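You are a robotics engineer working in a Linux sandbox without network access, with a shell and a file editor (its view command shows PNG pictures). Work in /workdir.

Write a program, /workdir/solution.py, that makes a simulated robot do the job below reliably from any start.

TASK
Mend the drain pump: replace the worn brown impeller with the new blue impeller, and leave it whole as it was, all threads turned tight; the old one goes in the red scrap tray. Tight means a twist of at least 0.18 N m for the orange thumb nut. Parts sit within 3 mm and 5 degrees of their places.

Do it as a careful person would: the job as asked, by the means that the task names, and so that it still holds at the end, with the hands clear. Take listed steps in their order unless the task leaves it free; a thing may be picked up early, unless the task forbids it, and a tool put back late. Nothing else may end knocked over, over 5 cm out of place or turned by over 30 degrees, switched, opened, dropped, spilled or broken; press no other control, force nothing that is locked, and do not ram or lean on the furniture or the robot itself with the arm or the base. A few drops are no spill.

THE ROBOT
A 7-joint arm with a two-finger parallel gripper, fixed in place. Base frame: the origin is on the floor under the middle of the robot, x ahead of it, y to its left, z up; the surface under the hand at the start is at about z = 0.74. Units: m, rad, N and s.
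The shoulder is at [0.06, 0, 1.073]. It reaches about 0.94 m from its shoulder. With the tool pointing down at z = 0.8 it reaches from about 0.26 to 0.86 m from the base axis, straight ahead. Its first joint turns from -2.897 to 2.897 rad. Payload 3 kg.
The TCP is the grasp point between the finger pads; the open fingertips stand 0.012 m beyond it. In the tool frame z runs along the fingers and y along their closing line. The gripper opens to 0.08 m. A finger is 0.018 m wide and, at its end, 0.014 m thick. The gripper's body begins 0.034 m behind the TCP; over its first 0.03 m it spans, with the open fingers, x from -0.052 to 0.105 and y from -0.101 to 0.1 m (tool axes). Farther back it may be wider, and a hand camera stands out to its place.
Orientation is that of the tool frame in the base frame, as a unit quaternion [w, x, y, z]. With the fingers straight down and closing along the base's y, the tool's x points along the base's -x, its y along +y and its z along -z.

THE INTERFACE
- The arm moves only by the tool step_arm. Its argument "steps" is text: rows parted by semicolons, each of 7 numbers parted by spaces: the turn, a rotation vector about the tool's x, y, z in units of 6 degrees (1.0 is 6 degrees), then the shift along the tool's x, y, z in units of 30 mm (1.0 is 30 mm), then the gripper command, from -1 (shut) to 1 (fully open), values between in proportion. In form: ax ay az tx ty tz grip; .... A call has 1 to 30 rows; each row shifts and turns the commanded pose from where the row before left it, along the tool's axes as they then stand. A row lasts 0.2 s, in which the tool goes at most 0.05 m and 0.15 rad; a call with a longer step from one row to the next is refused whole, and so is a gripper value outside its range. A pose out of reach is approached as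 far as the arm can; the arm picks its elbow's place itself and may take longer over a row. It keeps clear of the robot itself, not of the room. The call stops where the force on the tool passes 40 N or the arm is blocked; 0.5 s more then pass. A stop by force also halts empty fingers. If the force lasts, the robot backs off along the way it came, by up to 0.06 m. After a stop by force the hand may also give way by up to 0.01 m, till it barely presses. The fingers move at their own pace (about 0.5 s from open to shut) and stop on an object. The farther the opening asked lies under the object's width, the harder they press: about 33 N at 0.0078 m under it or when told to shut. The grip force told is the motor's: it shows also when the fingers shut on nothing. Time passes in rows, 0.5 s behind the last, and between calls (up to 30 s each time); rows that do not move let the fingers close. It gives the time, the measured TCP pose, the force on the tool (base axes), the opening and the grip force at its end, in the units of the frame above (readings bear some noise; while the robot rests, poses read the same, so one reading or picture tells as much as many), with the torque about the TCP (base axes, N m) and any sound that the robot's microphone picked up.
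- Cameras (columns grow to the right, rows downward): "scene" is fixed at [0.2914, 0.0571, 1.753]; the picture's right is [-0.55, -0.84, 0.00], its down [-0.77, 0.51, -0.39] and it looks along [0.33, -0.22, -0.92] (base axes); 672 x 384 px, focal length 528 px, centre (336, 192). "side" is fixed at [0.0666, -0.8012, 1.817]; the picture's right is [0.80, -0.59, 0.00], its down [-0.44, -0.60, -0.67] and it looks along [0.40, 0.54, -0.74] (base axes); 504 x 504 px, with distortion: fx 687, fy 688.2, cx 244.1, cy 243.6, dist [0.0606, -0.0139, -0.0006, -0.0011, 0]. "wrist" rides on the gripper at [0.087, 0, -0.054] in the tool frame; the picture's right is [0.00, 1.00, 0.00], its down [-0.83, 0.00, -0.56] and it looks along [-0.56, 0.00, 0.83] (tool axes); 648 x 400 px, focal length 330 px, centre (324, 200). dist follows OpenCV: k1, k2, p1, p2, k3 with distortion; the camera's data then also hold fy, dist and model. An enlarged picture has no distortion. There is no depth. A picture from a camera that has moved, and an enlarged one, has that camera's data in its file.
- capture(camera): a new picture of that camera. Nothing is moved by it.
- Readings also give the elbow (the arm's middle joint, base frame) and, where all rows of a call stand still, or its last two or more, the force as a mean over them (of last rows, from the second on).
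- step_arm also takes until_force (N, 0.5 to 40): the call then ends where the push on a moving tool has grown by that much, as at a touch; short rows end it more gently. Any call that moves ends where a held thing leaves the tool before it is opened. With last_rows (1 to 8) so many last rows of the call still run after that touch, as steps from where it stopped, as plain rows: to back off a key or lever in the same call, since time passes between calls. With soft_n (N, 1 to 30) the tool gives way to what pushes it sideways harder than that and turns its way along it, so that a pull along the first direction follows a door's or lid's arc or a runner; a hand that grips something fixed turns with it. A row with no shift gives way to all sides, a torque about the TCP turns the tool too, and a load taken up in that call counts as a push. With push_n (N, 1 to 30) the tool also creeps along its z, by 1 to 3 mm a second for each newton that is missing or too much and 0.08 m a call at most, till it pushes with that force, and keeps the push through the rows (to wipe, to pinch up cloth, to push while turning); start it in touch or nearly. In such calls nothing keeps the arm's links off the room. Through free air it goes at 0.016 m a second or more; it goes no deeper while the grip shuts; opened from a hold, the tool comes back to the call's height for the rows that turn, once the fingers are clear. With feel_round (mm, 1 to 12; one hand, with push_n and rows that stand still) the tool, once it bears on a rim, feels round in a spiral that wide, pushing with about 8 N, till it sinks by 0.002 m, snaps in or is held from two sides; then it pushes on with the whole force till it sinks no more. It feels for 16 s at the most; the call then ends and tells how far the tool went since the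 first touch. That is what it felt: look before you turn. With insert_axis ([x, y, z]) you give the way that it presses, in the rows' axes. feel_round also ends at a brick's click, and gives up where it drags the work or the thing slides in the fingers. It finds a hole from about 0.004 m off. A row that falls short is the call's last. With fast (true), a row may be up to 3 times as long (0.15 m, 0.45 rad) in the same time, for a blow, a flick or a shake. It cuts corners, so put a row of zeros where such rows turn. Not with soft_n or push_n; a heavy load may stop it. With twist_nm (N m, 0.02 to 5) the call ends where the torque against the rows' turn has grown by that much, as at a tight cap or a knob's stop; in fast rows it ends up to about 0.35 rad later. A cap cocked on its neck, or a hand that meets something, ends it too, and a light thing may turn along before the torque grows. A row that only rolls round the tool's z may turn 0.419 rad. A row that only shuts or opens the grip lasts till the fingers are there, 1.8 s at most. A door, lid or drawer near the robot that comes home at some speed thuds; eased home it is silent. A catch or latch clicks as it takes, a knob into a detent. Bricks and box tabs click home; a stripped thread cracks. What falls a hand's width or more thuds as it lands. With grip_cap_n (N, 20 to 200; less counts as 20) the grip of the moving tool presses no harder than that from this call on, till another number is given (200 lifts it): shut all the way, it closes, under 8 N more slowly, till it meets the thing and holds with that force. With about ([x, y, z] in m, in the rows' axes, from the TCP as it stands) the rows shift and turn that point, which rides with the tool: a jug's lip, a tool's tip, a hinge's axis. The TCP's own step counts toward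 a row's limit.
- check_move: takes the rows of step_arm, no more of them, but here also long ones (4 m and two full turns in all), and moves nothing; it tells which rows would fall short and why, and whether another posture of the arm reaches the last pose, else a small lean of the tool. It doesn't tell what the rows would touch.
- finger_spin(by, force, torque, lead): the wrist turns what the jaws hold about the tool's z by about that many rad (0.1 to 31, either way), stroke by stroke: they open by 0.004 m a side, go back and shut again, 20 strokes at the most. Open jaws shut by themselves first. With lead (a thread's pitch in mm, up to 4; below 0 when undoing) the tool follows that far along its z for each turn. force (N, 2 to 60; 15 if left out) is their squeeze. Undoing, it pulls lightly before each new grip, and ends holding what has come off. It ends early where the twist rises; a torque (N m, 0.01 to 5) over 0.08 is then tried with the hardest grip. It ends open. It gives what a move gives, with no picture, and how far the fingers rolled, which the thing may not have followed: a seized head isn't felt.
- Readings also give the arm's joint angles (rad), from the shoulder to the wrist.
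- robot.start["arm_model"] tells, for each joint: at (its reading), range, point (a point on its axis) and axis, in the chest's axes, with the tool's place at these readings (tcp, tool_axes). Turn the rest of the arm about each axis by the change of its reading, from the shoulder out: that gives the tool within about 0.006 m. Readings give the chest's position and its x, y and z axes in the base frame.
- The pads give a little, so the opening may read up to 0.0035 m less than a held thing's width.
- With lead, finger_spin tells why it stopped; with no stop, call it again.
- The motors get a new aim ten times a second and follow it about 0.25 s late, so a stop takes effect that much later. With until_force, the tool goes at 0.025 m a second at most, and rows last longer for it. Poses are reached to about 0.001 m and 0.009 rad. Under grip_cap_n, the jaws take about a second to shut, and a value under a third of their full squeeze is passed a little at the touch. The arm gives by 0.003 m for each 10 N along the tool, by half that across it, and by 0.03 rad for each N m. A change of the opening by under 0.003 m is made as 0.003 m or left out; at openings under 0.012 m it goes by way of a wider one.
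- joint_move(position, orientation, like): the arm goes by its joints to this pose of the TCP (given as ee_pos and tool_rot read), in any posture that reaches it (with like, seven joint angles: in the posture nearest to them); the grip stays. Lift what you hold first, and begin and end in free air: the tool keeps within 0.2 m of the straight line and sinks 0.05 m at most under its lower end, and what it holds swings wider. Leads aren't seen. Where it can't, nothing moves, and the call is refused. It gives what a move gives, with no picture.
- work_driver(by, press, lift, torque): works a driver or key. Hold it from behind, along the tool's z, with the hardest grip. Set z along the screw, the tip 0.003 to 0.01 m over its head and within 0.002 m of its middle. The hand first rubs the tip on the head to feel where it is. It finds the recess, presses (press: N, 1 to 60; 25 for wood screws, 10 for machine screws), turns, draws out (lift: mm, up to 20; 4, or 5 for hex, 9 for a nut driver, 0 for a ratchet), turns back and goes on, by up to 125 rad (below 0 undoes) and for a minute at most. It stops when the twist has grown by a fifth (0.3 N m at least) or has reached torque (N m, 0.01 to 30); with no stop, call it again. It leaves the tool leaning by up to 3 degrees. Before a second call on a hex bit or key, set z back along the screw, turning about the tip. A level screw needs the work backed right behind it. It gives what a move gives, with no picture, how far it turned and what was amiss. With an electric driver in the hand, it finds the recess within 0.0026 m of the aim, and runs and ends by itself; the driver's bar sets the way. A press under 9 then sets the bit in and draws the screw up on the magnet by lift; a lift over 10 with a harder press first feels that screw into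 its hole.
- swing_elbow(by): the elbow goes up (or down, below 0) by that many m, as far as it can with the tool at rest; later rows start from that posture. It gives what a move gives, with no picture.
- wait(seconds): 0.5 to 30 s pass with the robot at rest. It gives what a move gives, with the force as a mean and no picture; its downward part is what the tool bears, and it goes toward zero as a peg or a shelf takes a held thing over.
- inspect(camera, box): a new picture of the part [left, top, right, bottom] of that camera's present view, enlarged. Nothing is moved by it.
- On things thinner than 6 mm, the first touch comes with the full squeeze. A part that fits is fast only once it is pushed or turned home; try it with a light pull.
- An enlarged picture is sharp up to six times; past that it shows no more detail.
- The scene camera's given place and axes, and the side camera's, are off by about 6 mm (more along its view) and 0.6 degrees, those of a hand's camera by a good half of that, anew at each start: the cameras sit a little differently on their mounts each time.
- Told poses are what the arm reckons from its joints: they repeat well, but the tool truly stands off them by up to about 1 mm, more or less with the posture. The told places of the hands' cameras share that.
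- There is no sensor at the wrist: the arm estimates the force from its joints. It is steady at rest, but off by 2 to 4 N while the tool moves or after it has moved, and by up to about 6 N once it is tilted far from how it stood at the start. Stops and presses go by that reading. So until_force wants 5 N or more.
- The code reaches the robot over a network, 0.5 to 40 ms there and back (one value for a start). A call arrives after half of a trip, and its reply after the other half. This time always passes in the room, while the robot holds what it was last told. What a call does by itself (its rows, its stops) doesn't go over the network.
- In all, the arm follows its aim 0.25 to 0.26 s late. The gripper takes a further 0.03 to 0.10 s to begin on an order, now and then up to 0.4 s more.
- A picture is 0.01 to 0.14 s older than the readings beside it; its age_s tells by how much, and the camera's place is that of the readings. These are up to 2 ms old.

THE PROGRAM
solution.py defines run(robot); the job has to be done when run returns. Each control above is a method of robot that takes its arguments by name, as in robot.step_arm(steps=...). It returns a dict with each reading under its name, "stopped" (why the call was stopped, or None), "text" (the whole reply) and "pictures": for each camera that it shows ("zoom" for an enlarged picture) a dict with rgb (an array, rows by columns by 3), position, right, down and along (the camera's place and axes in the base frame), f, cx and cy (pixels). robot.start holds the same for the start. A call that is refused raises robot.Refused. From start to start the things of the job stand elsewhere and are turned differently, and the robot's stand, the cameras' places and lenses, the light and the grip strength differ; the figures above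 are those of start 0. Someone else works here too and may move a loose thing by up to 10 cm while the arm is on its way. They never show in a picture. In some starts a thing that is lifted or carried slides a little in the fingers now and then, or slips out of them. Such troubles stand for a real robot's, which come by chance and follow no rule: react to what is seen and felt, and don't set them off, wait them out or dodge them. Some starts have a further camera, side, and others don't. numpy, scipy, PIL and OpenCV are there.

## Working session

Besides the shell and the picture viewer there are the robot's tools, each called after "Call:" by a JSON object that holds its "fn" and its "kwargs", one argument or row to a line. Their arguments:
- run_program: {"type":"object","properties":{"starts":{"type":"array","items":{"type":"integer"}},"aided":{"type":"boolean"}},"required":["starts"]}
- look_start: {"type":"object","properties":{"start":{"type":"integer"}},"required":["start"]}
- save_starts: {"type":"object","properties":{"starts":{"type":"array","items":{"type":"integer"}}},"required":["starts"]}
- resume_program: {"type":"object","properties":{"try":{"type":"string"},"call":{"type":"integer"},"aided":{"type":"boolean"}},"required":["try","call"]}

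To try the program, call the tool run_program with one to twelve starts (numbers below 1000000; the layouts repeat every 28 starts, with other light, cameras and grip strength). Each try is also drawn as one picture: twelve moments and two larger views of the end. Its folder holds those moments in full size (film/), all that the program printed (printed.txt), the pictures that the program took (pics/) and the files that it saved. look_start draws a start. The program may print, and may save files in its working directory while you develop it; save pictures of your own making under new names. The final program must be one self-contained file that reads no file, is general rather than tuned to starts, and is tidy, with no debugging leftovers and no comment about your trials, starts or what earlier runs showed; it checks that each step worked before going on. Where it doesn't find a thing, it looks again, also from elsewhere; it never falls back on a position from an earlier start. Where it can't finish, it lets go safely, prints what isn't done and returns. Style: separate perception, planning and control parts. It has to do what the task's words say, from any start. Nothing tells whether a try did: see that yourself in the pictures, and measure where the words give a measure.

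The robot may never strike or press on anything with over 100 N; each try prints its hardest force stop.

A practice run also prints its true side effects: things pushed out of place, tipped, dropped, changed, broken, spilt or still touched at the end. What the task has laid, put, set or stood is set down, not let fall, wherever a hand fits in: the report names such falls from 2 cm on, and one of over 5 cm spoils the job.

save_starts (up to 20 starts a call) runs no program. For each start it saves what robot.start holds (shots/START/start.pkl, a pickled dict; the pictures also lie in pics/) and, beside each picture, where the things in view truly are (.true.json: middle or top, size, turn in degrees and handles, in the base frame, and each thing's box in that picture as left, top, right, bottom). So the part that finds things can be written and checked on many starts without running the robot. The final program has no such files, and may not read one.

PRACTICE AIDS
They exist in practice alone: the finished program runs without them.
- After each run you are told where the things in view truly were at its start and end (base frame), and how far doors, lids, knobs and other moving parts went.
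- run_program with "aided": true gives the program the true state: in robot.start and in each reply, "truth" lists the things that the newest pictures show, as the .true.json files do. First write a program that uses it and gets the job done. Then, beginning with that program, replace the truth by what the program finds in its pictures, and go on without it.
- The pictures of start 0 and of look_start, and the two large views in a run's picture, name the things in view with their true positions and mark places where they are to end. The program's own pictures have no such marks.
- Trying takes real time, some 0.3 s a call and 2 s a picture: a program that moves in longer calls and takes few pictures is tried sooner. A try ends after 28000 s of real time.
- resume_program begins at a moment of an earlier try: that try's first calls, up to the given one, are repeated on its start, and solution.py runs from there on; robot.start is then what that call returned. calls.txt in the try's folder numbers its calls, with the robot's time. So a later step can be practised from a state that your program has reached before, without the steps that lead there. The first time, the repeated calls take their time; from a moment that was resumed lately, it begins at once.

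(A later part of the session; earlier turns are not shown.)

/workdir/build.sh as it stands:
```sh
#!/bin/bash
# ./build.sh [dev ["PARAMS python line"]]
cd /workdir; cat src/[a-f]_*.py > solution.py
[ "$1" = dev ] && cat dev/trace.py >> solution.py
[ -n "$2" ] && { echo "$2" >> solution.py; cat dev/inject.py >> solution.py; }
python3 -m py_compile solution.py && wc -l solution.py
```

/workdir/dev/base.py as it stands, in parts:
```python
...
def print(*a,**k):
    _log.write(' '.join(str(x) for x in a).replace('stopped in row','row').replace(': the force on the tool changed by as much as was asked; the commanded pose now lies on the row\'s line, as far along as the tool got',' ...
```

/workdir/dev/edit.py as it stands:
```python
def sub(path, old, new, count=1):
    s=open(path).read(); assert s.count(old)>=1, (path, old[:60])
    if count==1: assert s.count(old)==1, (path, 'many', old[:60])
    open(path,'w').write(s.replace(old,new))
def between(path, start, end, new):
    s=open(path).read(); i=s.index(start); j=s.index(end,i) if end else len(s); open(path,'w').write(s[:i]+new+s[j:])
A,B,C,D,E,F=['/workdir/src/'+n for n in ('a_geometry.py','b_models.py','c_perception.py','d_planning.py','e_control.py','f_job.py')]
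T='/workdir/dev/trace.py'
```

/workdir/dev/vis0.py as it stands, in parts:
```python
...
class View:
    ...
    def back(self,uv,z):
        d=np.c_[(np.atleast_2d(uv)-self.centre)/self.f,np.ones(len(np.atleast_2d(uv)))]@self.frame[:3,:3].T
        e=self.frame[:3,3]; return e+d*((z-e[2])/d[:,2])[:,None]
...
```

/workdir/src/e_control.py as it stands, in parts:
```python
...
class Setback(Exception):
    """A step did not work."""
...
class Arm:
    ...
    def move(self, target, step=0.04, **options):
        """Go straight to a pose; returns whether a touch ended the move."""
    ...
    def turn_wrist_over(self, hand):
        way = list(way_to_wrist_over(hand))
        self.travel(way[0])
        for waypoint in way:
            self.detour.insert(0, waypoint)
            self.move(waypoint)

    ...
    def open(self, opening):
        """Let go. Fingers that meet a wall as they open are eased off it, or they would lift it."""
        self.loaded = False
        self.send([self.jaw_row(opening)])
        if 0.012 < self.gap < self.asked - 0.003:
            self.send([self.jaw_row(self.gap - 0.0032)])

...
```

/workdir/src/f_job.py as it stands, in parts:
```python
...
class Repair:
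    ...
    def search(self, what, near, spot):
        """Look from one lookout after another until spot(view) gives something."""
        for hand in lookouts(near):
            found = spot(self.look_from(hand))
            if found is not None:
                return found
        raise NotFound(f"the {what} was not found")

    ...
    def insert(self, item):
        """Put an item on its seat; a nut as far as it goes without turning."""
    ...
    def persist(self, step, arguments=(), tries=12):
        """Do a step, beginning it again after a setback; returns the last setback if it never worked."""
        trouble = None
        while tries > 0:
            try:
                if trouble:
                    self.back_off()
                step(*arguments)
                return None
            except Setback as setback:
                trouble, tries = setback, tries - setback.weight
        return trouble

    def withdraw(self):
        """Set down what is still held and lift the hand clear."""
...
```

```bash
cd /workdir
./build.sh; awk 'length>120{print "long",FNR}' solution.py; grep -n " $" solution.py | head -3; grep -n -i "print(\|open(\|pickle\|truth\|start [0-9]\|trial\|debug\|TODO\|earlier" solution.py | grep -v "arm.open\|self.open\|def open" | cut -c1-150; python3 - <<'EOF'
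import ast,re,collections
src=open('/workdir/solution.py').read(); t=ast.parse(src)
words=collections.Counter(re.findall(r'[A-Za-z_]\w*',src))
names=[]
for n in ast.walk(t):
    if isinstance(n,(ast.FunctionDef,ast.ClassDef)): names.append(n.name)
    if isinstance(n,(ast.Import,ast.ImportFrom)): names+=[a.asname or a.name for a in n.names]
for n in t.body:
    if isinstance(n,ast.Assign):
        names+=[x.id for tt in n.targets for x in ast.walk(tt) if isinstance(x,ast.Name)]
print('unused',[n for n in names if words[n]<2])
top=[n.name for n in t.body if isinstance(n,(ast.FunctionDef,ast.ClassDef))]
print('dups',[n for n,c in collections.Counter(top).items() if c>1])
import builtins
glob=set(names)|set(dir(builtins))
for f in ast.walk(t):
    if isinstance(f,ast.FunctionDef):
        st={x.id for x in ast.walk(f) if isinstance(x,ast.Name) and isinstance(x.ctx,ast.Store)}|{a.arg for x in ast.walk(f) if isinstance(x,ast.arguments) for a in x.args+x.kwonlyargs+[y for y in (x.vararg,x.kwarg) if y]}
        ld={x.id for x in ast.walk(f) if isinstance(x,ast.Name) and isinstance(x.ctx,ast.Load)}
        u=[x for x in st-ld if x not in('_','self')]
        if u: print('unused local',f.name,u)
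EOF
sed -n '/    def rise/,/    def lower/p' src/e_control.py
```

```text
2089 solution.py
2086:            print(f"Stopped: {trouble}. Not done: " + "; ".join(name for name, _, _ in steps[index:]) + ".")
2089:    print("The impeller is replaced, the nuts are tight and the worn impeller is in the scrap tray.")
unused []
dups []
unused local ratings ['score']
unused local edges ['eye']
    def rise(self, height=CRUISE):
        if self.detour:
            with suppress(OutOfReach):
                self.move(raised_to(self.pose, max(self.height, CRUISE)), step=0.03)
            self.come_to_front()
        if self.height < height - 0.003:
            self.move(within_reach(raised_to(self.pose, height)), step=0.03)

    def lift_elbow(self):
        """Rolls of the wrist make the elbow drift sideways; bring it back over the arm's line."""
        aside = np.cross(ray(heading(origin(self.pose))), np.subtract(self.reading["elbow"], SHOULDER))[2]
        if abs(aside) > 0.08:
            self.call(self.robot.swing_elbow, by=0.3)

    def come_to_front(self):
        """An arm that is hooked round the mast, or has its wrist turned over, has to go the long way."""
        while self.detour:
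            self.move(self.detour[0])
            self.detour.pop(0)

    def unfold(self, hand):
        """Go by the joints to a pose high over another, in the arm's usual posture."""
        with suppress(OutOfReach):
            self.rise(LOOKOUT)
        hand = within_reach(raised_to(hand, LOOKOUT))
        x, y, z, w = Rotation.from_matrix(hand[:3, :3]).as_quat()
        like = list(upright_posture(hand) + self.middle_roll * np.eye(7)[6])
        self.call(self.robot.joint_move, OutOfReach, position=list(origin(hand)), orientation=[w, x, y, z], like=like)

    def turn_wrist_over(self, hand):
        way = list(way_to_wrist_over(hand))
        self.travel(way[0])
        for waypoint in way:
            self.detour.insert(0, waypoint)
            self.move(waypoint)

    def travel(self, target):
        """Go up, across and down to a pose at or above the cruising height."""
        try:
            self.rise(target[2, 3])
            self.lift_elbow()
            if self.height > target[2, 3] + 0.01:
                self.move(within_reach(raised_to(target, self.height)))
            self.move(target)
        except OutOfReach:
            self.unfold(target)
            self.move(target)
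        self.move(target)

    def hover(self, hand):
        """Go to the cruising height over a pose, and higher if the hand leans before or after."""
        lean = max(lean_angle(hand), lean_angle(self.pose))
        above = within_reach(raised_to(hand, CRUISE + np.clip(0.15 * (lean - 0.05), 0, 0.06)))
        if needs_wrist_over(hand):
            self.turn_wrist_over(hand)
            self.move(above)
        else:
            self.travel(above)

    def lower(self, hand, force, slack=0.0):
```

```bash
cd /workdir; python3 - <<'EOF'
exec(open('/workdir/dev/edit.py').read())
sub(E,'''            self.detour.insert(0, waypoint)
            self.move(waypoint)
''','''            self.move(waypoint)
            self.detour.insert(0, waypoint)
''')
sub(E,'''    def turn_wrist_over(self, hand):
''','''    def turn_wrist_over(self, hand):
        """Get into the posture for a hand that points outwards. The next rise takes the same way back."""
''')
sub(E,'''            self.move(target)
        self.move(target)
''','''            self.move(target)
        self.move(target)       # a long move ends a little short
''')
sub(F,'''                trouble, tries = setback, tries - setback.weight
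''','''                trouble, tries = setback, tries - setback.weight
            except (ValueError, IndexError, cv2.error) as error:
                trouble, tries = Setback(f"a picture could not be made out ({error})"), tries - 2
''')
EOF
grep -n "def ratings" -A28 src/c_perception.py; grep -n "def edges" -A3 src/a_geometry.py
```

```text
214:def ratings(view, model, frames, shifts, blockers, blur):
215-    """How well each frame (rows) at each shift (columns) matches the blurred edges and the colours."""
216-    maps = edge_maps(view, max(0.8, blur * view.scale(origin(frames[0]))))
217-    masks = {solid.colour: np.float32(view.mask(solid.colour)) for solid in model if solid.colour}
218-    scores = np.zeros((len(frames), len(shifts)))
219-    for score, frame in zip(scores, frames):
220-        solids = moved(model, frame)
221-        points, normals = outline(view, solids, blockers, 4 * MM)
222-        if len(points) < 8:
223-            continue
224-        directions = np.rint(np.arctan2(normals[:, 1], normals[:, 0]) / np.pi * len(maps)).astype(int) % len(maps)
225-        for direction in set(directions):
226-            score += view.sample_shifted(maps[direction], points[directions == direction], shifts).sum(0)
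227-        score *= 2 / len(points)
228-        for colour, points in patches(view, solids, blockers, 5 * MM):
229-            if len(points):
230-                score += view.sample_shifted(masks[colour], points, shifts).mean(0) / len(masks)
231-    return scores
232-
233-
234-def scan(views, model, frames, shifts, blockers=(), blur=1.2 * MM):
235-    """The best of the frames, each tried at all the shifts."""
236-    scores = sum(ratings(view, model, frames, shifts, list(blockers), blur) for view in views)
237-    frame, shift = np.unravel_index(np.argmax(scores), scores.shape)
238-    return shifted(frames[frame], shifts[shift])
239-
240-
241-def level_shifts(span, step=2.5 * MM):
242-    return lattice(spread(-span, span, step), spread(-span, span, step), [0.0])
166:    def edges(self, eye, spacing):
167-        for name, radius, height in (("top", self.radius, self.high), ("bottom", self.radius, self.low),
168-                                     ("mouth", self.bore, self.high), ("outlet", self.bore, self.low)):
169-            if name in self.show:
--
210:    def edges(self, eye, spacing):
211-        (x0, y0, z0), (x1, y1, z1) = self.low, self.high
212-        corners = [(x0, y0), (x1, y0), (x1, y1), (x0, y1)]
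213-        for name, height in (("top", z1), ("bottom", z0)):
```

```bash
cd /workdir; ./build.sh; cp -r src old/src_v9; cp solution.py old/solution_v9.py; md5sum solution.py
```

```text
2092 solution.py
e591c24fc7eec7ad85f760f8cd763507  solution.py
```

Call:
{"fn": "run_program", "kwargs": {
  "starts": [80,81,82,83,84,85,86,87,88,89,90,91],
  "aided": false
}}

```text
start 80: the program ran to its end; ended at 1328 s after 924 calls; force stops 0; side effects: none; picture: runs/044_start80/film.png
truly, at the start (base frame, m): pump body middle [0.212, 0.659, 0.79], turned -24.0 degrees; blue impeller middle [-0.203, 0.619, 0.761], turned 23.0 degrees; pump cover middle [0.217, 0.671, 0.846], turned -24.0 degrees; orange thumb nut middle [0.233, 0.706, 0.84], turned -24.0 degrees; orange thumb nut middle [0.16, 0.654, 0.84], turned -24.0 degrees; orange thumb nut middle [0.242, 0.616, 0.84], turned -24.0 degrees; scrap top [0.41, 0.608, 0.744], turned -13.0 degrees
truly, at the end (base frame, m): pump body middle [0.21, 0.657, 0.79], turned -25.0 degrees; blue impeller middle [0.21, 0.657, 0.815], turned 65.0 degrees; seal ring middle [0.21, 0.657, 0.819], turned -30.0 degrees; pump cover middle [0.215, 0.67, 0.846], turned -25.0 degrees; orange thumb nut middle [0.232, 0.704, 0.84], turned 50.0 degrees; orange thumb nut middle [0.158, 0.653, 0.84], turned 80.0 degrees; orange thumb nut middle [0.24, 0.615, 0.84], turned 132.0 degrees; worn brown impeller middle [0.409, 0.611, 0.761], turned -90.0 degrees; scrap top [0.41, 0.608, 0.744], turned -13.0 degrees; red scrap tray middle [0.41, 0.608, 0.754], turned -13.0 degrees; yellow t-shirt middle [0.521, 0.918, 0.776], its own corners (two of the hem, then the upper outer ends) [[0.526, 0.839, 0.745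], [0.517, 0.911, 0.745], [0.619, 0.967, 0.745], [0.444, 0.863, 0.745]], the middle of its top edge [0.544, 1.002, 0.749], 20% lying open; blue washing tub middle [0.53, 0.915, 0.782], turned 0.0 degrees
The impeller is replaced, the nuts are tight and the worn impeller is in the scrap tray.

start 81: the program ran to its end; ended at 1315 s after 940 calls; force stops 0; side effects: none; picture: runs/044_start81/film.png
truly, at the start (base frame, m): pump body middle [0.657, -0.007, 0.79], turned -114.0 degrees; blue impeller middle [0.639, 0.168, 0.761], turned -116.0 degrees; seal ring middle [0.657, -0.007, 0.819], turned -114.0 degrees; pump cover middle [0.669, -0.013, 0.846], turned -114.0 degrees; orange thumb nut middle [0.704, -0.029, 0.84], turned -114.0 degrees; orange thumb nut middle [0.652, 0.045, 0.84], turned -114.0 degrees; orange thumb nut middle [0.615, -0.037, 0.84], turned -114.0 degrees; worn brown impeller middle [0.657, -0.007, 0.815], turned -114.0 degrees; scrap top [0.594, -0.384, 0.744], turned -104.0 degrees; spares tray middle [0.608, 0.213, 0.748], turned -94.0 degrees
truly, at the end (base frame, m): pump body middle [0.656, -0.007, 0.79], turned -114.0 degrees; blue impeller middle [0.656, -0.007, 0.815], turned 86.0 degrees; seal ring middle [0.656, -0.007, 0.819], turned -114.0 degrees; pump cover middle [0.668, -0.012, 0.846], turned -115.0 degrees; orange thumb nut middle [0.703, -0.028, 0.84], turned -88.0 degrees; orange thumb nut middle [0.65, 0.045, 0.84], turned -17.0 degrees; orange thumb nut middle [0.614, -0.038, 0.84], turned 94.0 degrees; worn brown impeller middle [0.596, -0.383, 0.761], turned 158.0 degrees; scrap top [0.594, -0.384, 0.744], turned -104.0 degrees; red scrap tray middle [0.594, -0.384, 0.754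], turned -104.0 degrees; yellow t-shirt middle [0.868, -0.471, 0.776], its own corners (two of the hem, then the upper outer ends) [[0.789, -0.475, 0.745], [0.861, -0.467, 0.745], [0.917, -0.569, 0.745], [0.813, -0.394, 0.745]], the middle of its top edge [0.952, -0.494, 0.749], 20% lying open; blue washing tub middle [0.865, -0.48, 0.782], turned -90.0 degrees; pump leaflet middle [0.9, -0.095, 0.873], turned -86.0 degrees
The impeller is replaced, the nuts are tight and the worn impeller is in the scrap tray.

start 82: the program ran to its end; ended at 1246 s after 892 calls; force stops 0; side effects: none; picture: runs/044_start82/film.png
truly, at the start (base frame, m): pump body middle [0.632, -0.153, 0.79], turned -129.0 degrees; blue impeller middle [0.554, 0.125, 0.761], turned 27.0 degrees; seal ring middle [0.632, -0.153, 0.819], turned -129.0 degrees; pump cover middle [0.642, -0.161, 0.846], turned -129.0 degrees; orange thumb nut middle [0.672, -0.186, 0.84], turned -129.0 degrees; orange thumb nut middle [0.641, -0.102, 0.84], turned -129.0 degrees; orange thumb nut middle [0.583, -0.171, 0.84], turned -129.0 degrees; scrap top [0.594, -0.468, 0.744], turned -129.0 degrees; red scrap tray middle [0.594, -0.468, 0.754], turned -129.0 degrees
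truly, at the end (base frame, m): pump body middle [0.633, -0.154, 0.79], turned -129.0 degrees; blue impeller middle [0.633, -0.153, 0.815], turned 0.0 degrees; seal ring middle [0.633, -0.154, 0.819], turned -129.0 degrees; pump cover middle [0.644, -0.161, 0.846], turned -129.0 degrees; orange thumb nut middle [0.673, -0.186, 0.84], turned -21.0 degrees; orange thumb nut middle [0.641, -0.102, 0.84], turned -149.0 degrees; orange thumb nut middle [0.584, -0.172, 0.84], turned 57.0 degrees; worn brown impeller middle [0.595, -0.468, 0.761], turned -150.0 degrees; scrap top [0.594, -0.468, 0.744], turned -129.0 degrees; red scrap tray middle [0.594, -0.468, 0.754], turned -129.0 degrees; yellow t-shirt middle [0.868, -0.571, 0.776], its own corners (two of the hem, then the upper outer ends) [[0.789, -0.575, 0.745], [0.861, -0.567, 0.745], [0.917, -0.669, 0.745], [0.813, -0.494, 0.745]], the middle of its top edge [0.952, -0.594, 0.749], 20% lying open; blue washing tub middle [0.865, -0.58, 0.782], turned -90.0 degrees; pump leaflet middle [0.873, -0.195, 0.873], turned -90.0 degrees
The impeller is replaced, the nuts are tight and the worn impeller is in the scrap tray.

start 83: the program ran to its end; ended at 1321 s after 919 calls; force stops 0; side effects: none; picture: runs/044_start83/film.png
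truly, at the start (base frame, m): pump body middle [0.176, 0.702, 0.79], turned 16.0 degrees; blue impeller middle [-0.212, 0.656, 0.761], turned 150.0 degrees; pump cover middle [0.172, 0.715, 0.846], turned 16.0 degrees; orange thumb nut middle [0.162, 0.752, 0.84], turned 16.0 degrees; orange thumb nut middle [0.139, 0.665, 0.84], turned 16.0 degrees; orange thumb nut middle [0.226, 0.69, 0.84], turned 16.0 degrees; worn brown impeller middle [0.176, 0.702, 0.815], turned 16.0 degrees; scrap top [0.367, 0.722, 0.744], turned -5.0 degrees; red scrap tray middle [0.367, 0.722, 0.754], turned -5.0 degrees
truly, at the end (base frame, m): pump body middle [0.176, 0.702, 0.79], turned 17.0 degrees; blue impeller middle [0.176, 0.702, 0.815], turned -134.0 degrees; seal ring middle [0.176, 0.702, 0.819], turned 4.0 degrees; pump cover middle [0.172, 0.715, 0.846], turned 16.0 degrees; orange thumb nut middle [0.161, 0.751, 0.84], turned 46.0 degrees; orange thumb nut middle [0.14, 0.664, 0.84], turned -154.0 degrees; orange thumb nut middle [0.226, 0.69, 0.84], turned -42.0 degrees; worn brown impeller middle [0.343, 0.711, 0.761], turned -50.0 degrees; scrap top [0.367, 0.722, 0.744], turned -5.0 degrees; red scrap tray middle [0.367, 0.722, 0.754], turned -5.0 degrees; yellow t-shirt middle [0.521, 0.968, 0.776], its own corners (two of the hem, then the upper outer ends) [[0.525, 0.889, 0.745], [0.517, 0.961, 0.745], [0.619, 1.017, 0.745], [0.444, 0.913, 0.745]], the middle of its top edge [0.544, 1.052, 0.749], 20% lying open; blue washing tub middle [0.53, 0.965, 0.782], turned 0.0 degrees; pump leaflet middle [0.088, 1.007, 0.873], turned -3.0 degrees
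The impeller is replaced, the nuts are tight and the worn impeller is in the scrap tray.

start 84: the program ran to its end; ended at 1328 s after 911 calls; force stops 0; side effects: none; picture: runs/044_start84/film.png
truly, at the start (base frame, m): pump body middle [0.57, -0.104, 0.79], turned -123.0 degrees; blue impeller middle [0.632, 0.212, 0.761], turned 21.0 degrees; seal ring middle [0.57, -0.104, 0.819], turned -123.0 degrees; pump cover middle [0.581, -0.111, 0.846], turned -123.0 degrees; orange thumb nut middle [0.613, -0.132, 0.84], turned -123.0 degrees; orange thumb nut middle [0.572, -0.052, 0.84], turned -123.0 degrees; orange thumb nut middle [0.523, -0.128, 0.84], turned -123.0 degrees; worn brown impeller middle [0.57, -0.104, 0.815], turned -123.0 degrees; scrap top [0.632, -0.363, 0.744], turned -113.0 degrees; red scrap tray middle [0.632, -0.363, 0.754], turned -113.0 degrees
truly, at the end (base frame, m): pump body middle [0.569, -0.103, 0.79], turned -122.0 degrees; blue impeller middle [0.569, -0.103, 0.815], turned -173.0 degrees; pump cover middle [0.58, -0.109, 0.846], turned -123.0 degrees; orange thumb nut middle [0.613, -0.131, 0.84], turned -157.0 degrees; orange thumb nut middle [0.571, -0.051, 0.84], turned -42.0 degrees; orange thumb nut middle [0.523, -0.127, 0.84], turned 35.0 degrees; worn brown impeller middle [0.633, -0.364, 0.761], turned -140.0 degrees; scrap top [0.632, -0.363, 0.744], turned -113.0 degrees; red scrap tray middle [0.632, -0.363, 0.754], turned -113.0 degrees; yellow t-shirt middle [0.868, -0.47, 0.776], its own corners (two of the hem, then the upper outer ends) [[0.789, -0.475, 0.745], [0.861, -0.467, 0.745], [0.917, -0.569, 0.745], [0.813, -0.393, 0.745]], the middle of its top edge [0.952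, -0.493, 0.749], 20% lying open; blue washing tub middle [0.865, -0.48, 0.782], turned -90.0 degrees; pump leaflet middle [0.884, -0.081, 0.873], turned -98.0 degrees
The impeller is replaced, the nuts are tight and the worn impeller is in the scrap tray.

start 85: the program ran to its end; ended at 1342 s after 916 calls; force stops 0; side effects: none; picture: runs/044_start85/film.png
truly, at the start (base frame, m): pump body middle [0.35, 0.605, 0.79], turned -21.0 degrees; blue impeller middle [-0.022, 0.642, 0.761], turned 28.0 degrees; seal ring middle [0.35, 0.605, 0.819], turned -21.0 degrees; pump cover middle [0.355, 0.617, 0.846], turned -21.0 degrees; orange thumb nut middle [0.369, 0.653, 0.84], turned -21.0 degrees; orange thumb nut middle [0.298, 0.597, 0.84], turned -21.0 degrees; orange thumb nut middle [0.382, 0.564, 0.84], turned -21.0 degrees; worn brown impeller middle [0.35, 0.605, 0.815], turned -21.0 degrees; scrap top [0.592, 0.667, 0.744], turned 10.0 degrees; spares tray middle [-0.018, 0.671, 0.748], turned 18.0 degrees
truly, at the end (base frame, m): pump body middle [0.35, 0.604, 0.79], turned -22.0 degrees; blue impeller middle [0.349, 0.604, 0.815], turned -2.0 degrees; seal ring middle [0.349, 0.604, 0.819], turned -22.0 degrees; pump cover middle [0.354, 0.616, 0.846], turned -22.0 degrees; orange thumb nut middle [0.369, 0.652, 0.84], turned -121.0 degrees; orange thumb nut middle [0.298, 0.597, 0.84], turned 77.0 degrees; orange thumb nut middle [0.381, 0.563, 0.84], turned 112.0 degrees; worn brown impeller middle [0.574, 0.648, 0.761], turned -31.0 degrees; scrap top [0.592, 0.667, 0.744], turned 10.0 degrees; red scrap tray middle [0.592, 0.667, 0.754], turned 10.0 degrees; yellow t-shirt middle [0.671, 0.918, 0.776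], its own corners (two of the hem, then the upper outer ends) [[0.675, 0.839, 0.745], [0.667, 0.911, 0.745], [0.769, 0.967, 0.745], [0.594, 0.863, 0.745]], the middle of its top edge [0.694, 1.002, 0.749], 20% lying open; blue washing tub middle [0.68, 0.915, 0.782], turned 0.0 degrees; pump leaflet middle [0.271, 0.93, 0.873], turned 0.0 degrees
The impeller is replaced, the nuts are tight and the worn impeller is in the scrap tray.

start 86: the program ran to its end; ended at 1248 s after 878 calls; force stops 0; side effects: none; picture: runs/044_start86/film.png
truly, at the start (base frame, m): pump body middle [0.618, 0.017, 0.79], turned -109.0 degrees; blue impeller middle [0.633, 0.237, 0.761], turned 91.0 degrees; seal ring middle [0.618, 0.017, 0.819], turned -109.0 degrees; pump cover middle [0.63, 0.012, 0.846], turned -109.0 degrees; orange thumb nut middle [0.667, 0.0, 0.84], turned -109.0 degrees; orange thumb nut middle [0.607, 0.068, 0.84], turned -109.0 degrees; orange thumb nut middle [0.578, -0.018, 0.84], turned -109.0 degrees; scrap top [0.639, -0.366, 0.744], turned -111.0 degrees
truly, at the end (base frame, m): pump body middle [0.617, 0.016, 0.79], turned -109.0 degrees; blue impeller middle [0.617, 0.017, 0.815], turned 10.0 degrees; seal ring middle [0.617, 0.016, 0.819], turned -109.0 degrees; pump cover middle [0.63, 0.012, 0.846], turned -109.0 degrees; orange thumb nut middle [0.666, -0.001, 0.84], turned -22.0 degrees; orange thumb nut middle [0.607, 0.067, 0.84], turned 10.0 degrees; orange thumb nut middle [0.578, -0.018, 0.84], turned 73.0 degrees; worn brown impeller middle [0.64, -0.365, 0.761], turned -170.0 degrees; scrap top [0.639, -0.366, 0.744], turned -111.0 degrees; red scrap tray middle [0.639, -0.366, 0.754],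 turned -111.0 degrees; yellow t-shirt middle [0.868, -0.47, 0.776], its own corners (two of the hem, then the upper outer ends) [[0.789, -0.475, 0.745], [0.861, -0.467, 0.745], [0.917, -0.569, 0.745], [0.813, -0.393, 0.745]], the middle of its top edge [0.952, -0.493, 0.749], 20% lying open; blue washing tub middle [0.865, -0.48, 0.782], turned -90.0 degrees; pump leaflet middle [0.868, -0.038, 0.873], turned -88.0 degrees
The impeller is replaced, the nuts are tight and the worn impeller is in the scrap tray.

start 87: the program ran to its end; ended at 1280 s after 878 calls; force stops 0; side effects: none; picture: runs/044_start87/film.png
truly, at the start (base frame, m): pump body middle [0.179, 0.614, 0.79], turned 54.0 degrees; blue impeller middle [-0.173, 0.724, 0.761], turned -165.0 degrees; seal ring middle [0.179, 0.614, 0.819], turned 54.0 degrees; pump cover middle [0.168, 0.622, 0.846], turned 54.0 degrees; orange thumb nut middle [0.137, 0.645, 0.84], turned 54.0 degrees; orange thumb nut middle [0.173, 0.562, 0.84], turned 54.0 degrees; orange thumb nut middle [0.226, 0.635, 0.84], turned 54.0 degrees; worn brown impeller middle [0.179, 0.614, 0.815], turned 54.0 degrees; scrap top [0.412, 0.723, 0.744], turned 6.0 degrees
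truly, at the end (base frame, m): pump body middle [0.177, 0.615, 0.79], turned 54.0 degrees; blue impeller middle [0.177, 0.615, 0.815], turned -107.0 degrees; pump cover middle [0.166, 0.623, 0.846], turned 53.0 degrees; orange thumb nut middle [0.135, 0.646, 0.84], turned 173.0 degrees; orange thumb nut middle [0.172, 0.563, 0.84], turned 108.0 degrees; orange thumb nut middle [0.225, 0.636, 0.84], turned -172.0 degrees; worn brown impeller middle [0.387, 0.705, 0.761], turned -40.0 degrees; scrap top [0.412, 0.723, 0.744], turned 6.0 degrees; red scrap tray middle [0.412, 0.723, 0.754], turned 6.0 degrees; yellow t-shirt middle [0.521, 1.018, 0.776], its own corners (two of the hem, then the upper outer ends) [[0.525, 0.939, 0.745], [0.517, 1.011, 0.745], [0.619, 1.067, 0.745], [0.444, 0.963, 0.745]], the middle of its top edge [0.544, 1.102, 0.749], 20% lying open; blue washing tub middle [0.53, 1.015, 0.782], turned 0.0 degrees; pump leaflet middle [0.132, 1.013, 0.873], turned 5.0 degrees
The impeller is replaced, the nuts are tight and the worn impeller is in the scrap tray.

start 88: the program ran to its end; ended at 1298 s after 895 calls; force stops 0; side effects: none; picture: runs/044_start88/film.png
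truly, at the start (base frame, m): pump body middle [0.508, -0.176, 0.79], turned -42.0 degrees; blue impeller middle [0.6, 0.152, 0.761], turned 93.0 degrees; seal ring middle [0.508, -0.176, 0.819], turned -42.0 degrees; pump cover middle [0.517, -0.166, 0.846], turned -42.0 degrees; orange thumb nut middle [0.542, -0.137, 0.84], turned -42.0 degrees; orange thumb nut middle [0.457, -0.165, 0.84], turned -42.0 degrees; orange thumb nut middle [0.524, -0.225, 0.84], turned -42.0 degrees; scrap top [0.601, -0.478, 0.744], turned -118.0 degrees; spares tray middle [0.612, 0.117, 0.748], turned -118.0 degrees
truly, at the end (base frame, m): pump body middle [0.507, -0.173, 0.79], turned -40.0 degrees; blue impeller middle [0.507, -0.174, 0.815], turned -171.0 degrees; seal ring middle [0.508, -0.173, 0.819], turned -40.0 degrees; pump cover middle [0.516, -0.163, 0.846], turned -41.0 degrees; orange thumb nut middle [0.541, -0.134, 0.84], turned 79.0 degrees; orange thumb nut middle [0.456, -0.164, 0.84], turned -141.0 degrees; orange thumb nut middle [0.525, -0.222, 0.84], turned 123.0 degrees; worn brown impeller middle [0.603, -0.478, 0.761], turned -140.0 degrees; scrap top [0.601, -0.478, 0.744], turned -118.0 degrees; red scrap tray middle [0.601, -0.478, 0.754], turned -118.0 degrees; yellow t-shirt middle [0.868, -0.571, 0.776], its own corners (two of the hem, then the upper outer ends) [[0.789, -0.575, 0.745], [0.861, -0.567, 0.745], [0.917, -0.669, 0.745], [0.813, -0.494, 0.745]], the middle of its top edge [0.952, -0.594, 0.749], 20% lying open; blue washing tub middle [0.865, -0.58, 0.782], turned -90.0 degrees; pump leaflet middle [0.859, -0.151, 0.873], turned -94.0 degrees
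The impeller is replaced, the nuts are tight and the worn impeller is in the scrap tray.

start 89: the program ran to its end; ended at 1263 s after 890 calls; force stops 0; side effects: none; picture: runs/044_start89/film.png
truly, at the start (base frame, m): pump body middle [0.652, -0.343, 0.79], turned -59.0 degrees; blue impeller middle [0.665, -0.021, 0.761], turned -52.0 degrees; seal ring middle [0.652, -0.343, 0.819], turned -59.0 degrees; pump cover middle [0.663, -0.336, 0.846], turned -59.0 degrees; orange thumb nut middle [0.696, -0.316, 0.84], turned -59.0 degrees; orange thumb nut middle [0.606, -0.317, 0.84], turned -59.0 degrees; orange thumb nut middle [0.653, -0.395, 0.84], turned -59.0 degrees; scrap top [0.605, -0.601, 0.744], turned -105.0 degrees
truly, at the end (base frame, m): pump body middle [0.652, -0.342, 0.79], turned -59.0 degrees; blue impeller middle [0.652, -0.342, 0.815], turned -109.0 degrees; seal ring middle [0.652, -0.342, 0.819], turned -58.0 degrees; pump cover middle [0.664, -0.335, 0.846], turned -59.0 degrees; orange thumb nut middle [0.697, -0.316, 0.84], turned -80.0 degrees; orange thumb nut middle [0.607, -0.317, 0.84], turned -140.0 degrees; orange thumb nut middle [0.653, -0.394, 0.84], turned -135.0 degrees; worn brown impeller middle [0.597, -0.573, 0.761], turned -153.0 degrees; scrap top [0.605, -0.601, 0.744], turned -105.0 degrees; red scrap tray middle [0.605, -0.601, 0.754], turned -105.0 degrees; yellow t-shirt middle [0.868, -0.671, 0.776], its own corners (two of the hem, then the upper outer ends) [[0.789, -0.675, 0.745], [0.861, -0.667, 0.745], [0.917, -0.769, 0.745], [0.813, -0.594, 0.745]], the middle of its top edge [0.952, -0.694, 0.749], 20% lying open; blue washing tub middle [0.865, -0.68, 0.782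], turned -90.0 degrees
The impeller is replaced, the nuts are tight and the worn impeller is in the scrap tray.

start 90: the program ran to its end; ended at 1288 s after 888 calls; force stops 0; side effects: none; picture: runs/044_start90/film.png
truly, at the start (base frame, m): pump body middle [0.509, -0.223, 0.79], turned -87.0 degrees; blue impeller middle [0.588, 0.021, 0.761], turned 156.0 degrees; seal ring middle [0.509, -0.223, 0.819], turned -87.0 degrees; pump cover middle [0.522, -0.222, 0.846], turned -87.0 degrees; orange thumb nut middle [0.561, -0.22, 0.84], turned -87.0 degrees; orange thumb nut middle [0.481, -0.179, 0.84], turned -87.0 degrees; orange thumb nut middle [0.485, -0.269, 0.84], turned -87.0 degrees; worn brown impeller middle [0.509, -0.223, 0.815], turned -87.0 degrees; scrap top [0.667, -0.463, 0.744], turned -92.0 degrees
truly, at the end (base frame, m): pump body middle [0.509, -0.223, 0.79], turned -88.0 degrees; blue impeller middle [0.508, -0.223, 0.815], turned 92.0 degrees; seal ring middle [0.509, -0.223, 0.819], turned -75.0 degrees; pump cover middle [0.522, -0.222, 0.846], turned -88.0 degrees; orange thumb nut middle [0.56, -0.221, 0.84], turned -61.0 degrees; orange thumb nut middle [0.481, -0.179, 0.84], turned -172.0 degrees; orange thumb nut middle [0.484, -0.269, 0.84], turned 178.0 degrees; worn brown impeller middle [0.665, -0.458, 0.761], turned -140.0 degrees; scrap top [0.667, -0.463, 0.744], turned -92.0 degrees; red scrap tray middle [0.667, -0.463, 0.754], turned -92.0 degrees; pump leaflet middle [0.88, -0.235, 0.873], turned -97.0 degrees; yellow t-shirt middle [0.868, -0.621, 0.776], its own corners (two of the hem, then the upper outer ends) [[0.789, -0.625, 0.745], [0.861, -0.617, 0.745], [0.917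, -0.719, 0.745], [0.813, -0.544, 0.745]], the middle of its top edge [0.952, -0.644, 0.749], 20% lying open; blue washing tub middle [0.865, -0.63, 0.782], turned -90.0 degrees
The impeller is replaced, the nuts are tight and the worn impeller is in the scrap tray.

start 91: the program ran to its end; ended at 1296 s after 903 calls; force stops 0; side effects: none; picture: runs/044_start91/film.png
truly, at the start (base frame, m): pump body middle [0.192, 0.599, 0.79], turned -17.0 degrees; blue impeller middle [-0.186, 0.616, 0.761], turned 148.0 degrees; pump cover middle [0.196, 0.612, 0.846], turned -17.0 degrees; orange thumb nut middle [0.207, 0.649, 0.84], turned -17.0 degrees; orange thumb nut middle [0.141, 0.588, 0.84], turned -17.0 degrees; orange thumb nut middle [0.227, 0.561, 0.84], turned -17.0 degrees; worn brown impeller middle [0.192, 0.599, 0.815], turned -17.0 degrees; scrap top [0.394, 0.607, 0.744], turned 25.0 degrees; red scrap tray middle [0.394, 0.607, 0.754], turned 25.0 degrees
truly, at the end (base frame, m): pump body middle [0.191, 0.598, 0.79], turned -18.0 degrees; blue impeller middle [0.191, 0.599, 0.815], turned 143.0 degrees; seal ring middle [0.19, 0.599, 0.819], turned -17.0 degrees; pump cover middle [0.195, 0.611, 0.846], turned -18.0 degrees; orange thumb nut middle [0.206, 0.648, 0.84], turned 69.0 degrees; orange thumb nut middle [0.14, 0.587, 0.84], turned 64.0 degrees; orange thumb nut middle [0.226, 0.56, 0.84], turned 154.0 degrees; worn brown impeller middle [0.394, 0.604, 0.761], turned -50.0 degrees; scrap top [0.394, 0.607, 0.744], turned 25.0 degrees; red scrap tray middle [0.394, 0.607, 0.754], turned 25.0 degrees; yellow t-shirt middle [0.521, 0.918, 0.776], its own corners (two of the hem, then the upper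 outer ends) [[0.526, 0.839, 0.745], [0.517, 0.911, 0.745], [0.619, 0.967, 0.745], [0.444, 0.863, 0.745]], the middle of its top edge [0.544, 1.002, 0.749], 20% lying open; blue washing tub middle [0.53, 0.915, 0.782], turned 0.0 degrees
The impeller is replaced, the nuts are tight and the worn impeller is in the scrap tray.
```

```bash
cd /workdir; md5sum solution.py old/solution_v9.py
ls runs/044_start84 runs/044_start84/film | head -30 | tr '\n' ' '; echo; ls runs/044_start84/pics | wc -l; ls runs/044_start84/pics | tail -4; for d in runs/044_start* runs/041_start7[0289]; do echo "$d wait:$(grep -c ' wait' $d/calls.txt) [$(grep ' wait' $d/calls.txt | awk '{printf "%s@%d ",$1,$2}')] inspect:$(grep -c inspect $d/calls.txt) capture:$(grep -c capture $d/calls.txt) jm:$(grep -c joint_move $d/calls.txt)"; done
```

```text
e591c24fc7eec7ad85f760f8cd763507  solution.py
e591c24fc7eec7ad85f760f8cd763507  old/solution_v9.py
runs/044_start84: calls.txt film film.png pics printed.txt solution.py  runs/044_start84/film: 00_0s.png 01_40s.png 02_90s.png 03_137s.png 04_221s.png 05_314s.png 06_484s.png 07_665s.png 08_821s.png 09_960s.png 10_1185s.png 11_1328s.png 
224
968_wrist.json
968_wrist.png
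969_zoom.json
969_zoom.png
runs/044_start80 wait:0 [] inspect:43 capture:66 jm:0
runs/044_start81 wait:0 [] inspect:45 capture:67 jm:0
runs/044_start82 wait:0 [] inspect:43 capture:66 jm:0
runs/044_start83 wait:0 [] inspect:48 capture:67 jm:0
runs/044_start84 wait:0 [] inspect:43 capture:66 jm:0
runs/044_start85 wait:0 [] inspect:48 capture:68 jm:0
runs/044_start86 wait:0 [] inspect:43 capture:66 jm:0
runs/044_start87 wait:0 [] inspect:43 capture:66 jm:0
runs/044_start88 wait:0 [] inspect:43 capture:66 jm:0
runs/044_start89 wait:0 [] inspect:43 capture:66 jm:0
runs/044_start90 wait:0 [] inspect:43 capture:66 jm:0
runs/044_start91 wait:0 [] inspect:43 capture:66 jm:0
runs/041_start70 wait:3 [185@355 442@724 610@952 ] inspect:71 capture:82 jm:0
runs/041_start72 wait:1 [272@478 ] inspect:49 capture:67 jm:0
runs/041_start78 wait:0 [] inspect:45 capture:72 jm:0
runs/041_start79 wait:1 [182@325 ] inspect:55 capture:71 jm:0
```

```bash
cd /workdir; python3 - <<'EOF'
import glob,cv2,numpy as np,re
def seq(s): return [l.split() for l in open(f'runs/044_start{s}/calls.txt') if 'inspect' in l or 'capture' in l]
import difflib
ref=''.join(x[3][0] for x in seq(82))
for s in (81,83,85):
    q=seq(s); a=''.join(x[3][0] for x in q)
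    print(s,[(t,q[min(j1,len(q)-1)][0],q[min(j1,len(q)-1)][1],j1,a[j1:j2]) for t,i1,i2,j1,j2 in difflib.SequenceMatcher(None,ref,a,autojunk=False).get_opcodes() if t!='equal'])
ims=[]
for s in (84,87):
    P=sorted(glob.glob(f'runs/044_start{s}/pics/*.png'),key=lambda p:int(re.search(r'/(\d+)_',p.split('pics')[1]).group(1)))
    Z=[p for p in P if 'zoom' in p]
    for k in (-24,-23,-22,-21,-20,-2):
        im=cv2.resize(cv2.imread(Z[k]),(210,210)); cv2.putText(im,f'{s} {Z[k].split("/")[-1][:4]}',(3,14),0,0.45,(0,255,255),1); ims.append(im)
cv2.imwrite('/tmp/m.png',np.vstack([np.hstack(ims[:6]),np.hstack(ims[6:])]))
EOF
```

```text
81 [('insert', '902', '1279.1', 107, 'i'), ('insert', '937', '1313.5', 110, 'ci')]
83 [('insert', '387', '605.2', 52, 'iiciii')]
85 [('insert', '619', '970.2', 83, 'iiiicic')]
```

View /tmp/m.png

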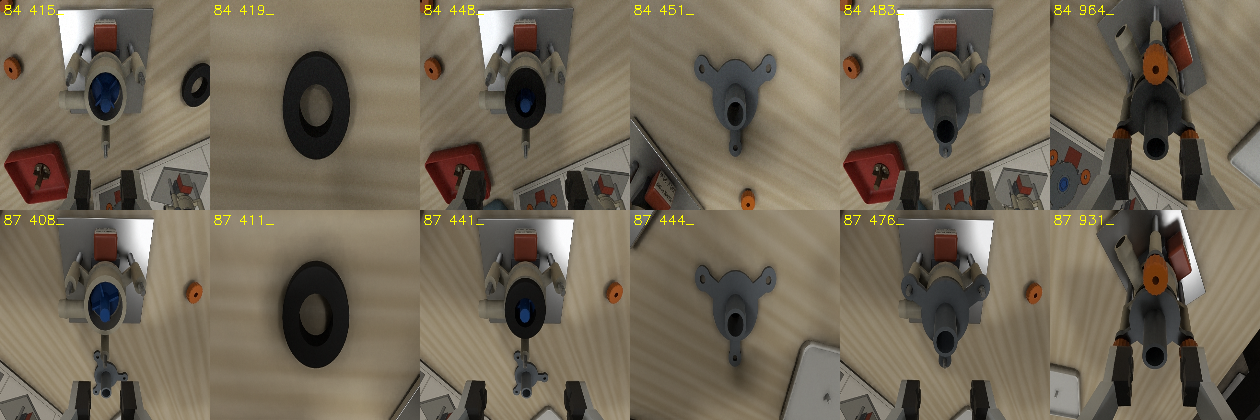

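```bash
cd /workdir; python3 - <<'EOF'
import glob,cv2,numpy as np,re
rows=[]
for s,i0 in ((83,49),(85,80),(81,103)):
    P=sorted(glob.glob(f'runs/044_start{s}/pics/*.png'),key=lambda p:int(p.split('/')[-1].split('_')[0]))
    n=sum(1 for l in open(f'runs/044_start{s}/calls.txt') if 'inspect' in l or 'capture' in l)
    P=P[len(P)-n:]; ims=[]
    for p in P[i0:i0+8]:
        im=cv2.resize(cv2.imread(p),(170,150)); cv2.putText(im,f'{s} {p.split("/")[-1][:5]}',(3,14),0,0.45,(0,255,255),1); ims.append(im)
    rows.append(np.hstack(ims))
cv2.imwrite('/tmp/m.png',np.vstack(rows))
EOF
cmp solution.py runs/044_start91/solution.py && echo "solution.py is the tried build"
```

```text
solution.py is the tried build
```

View /tmp/m.png

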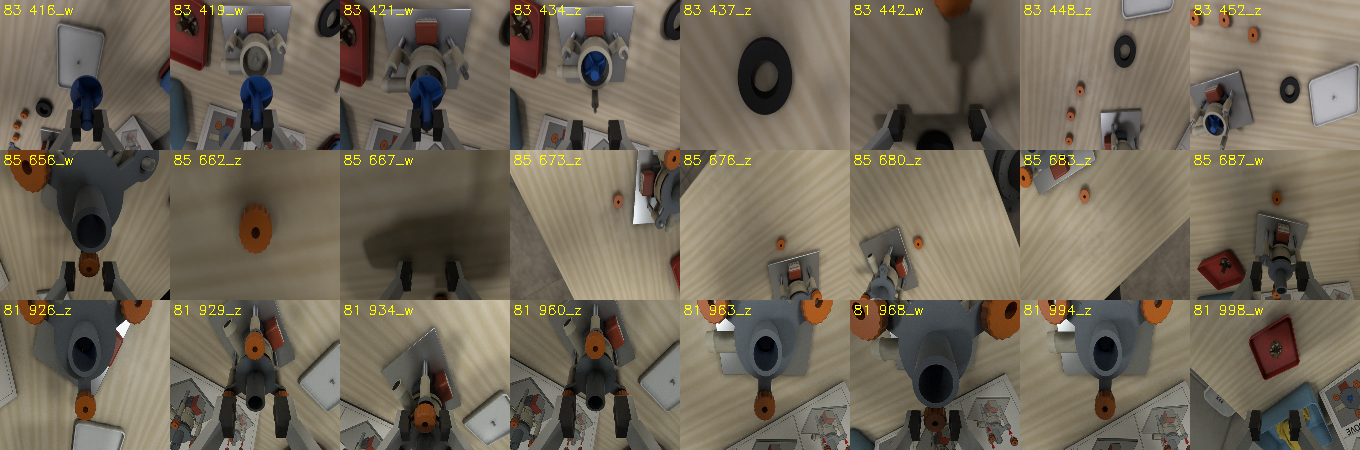

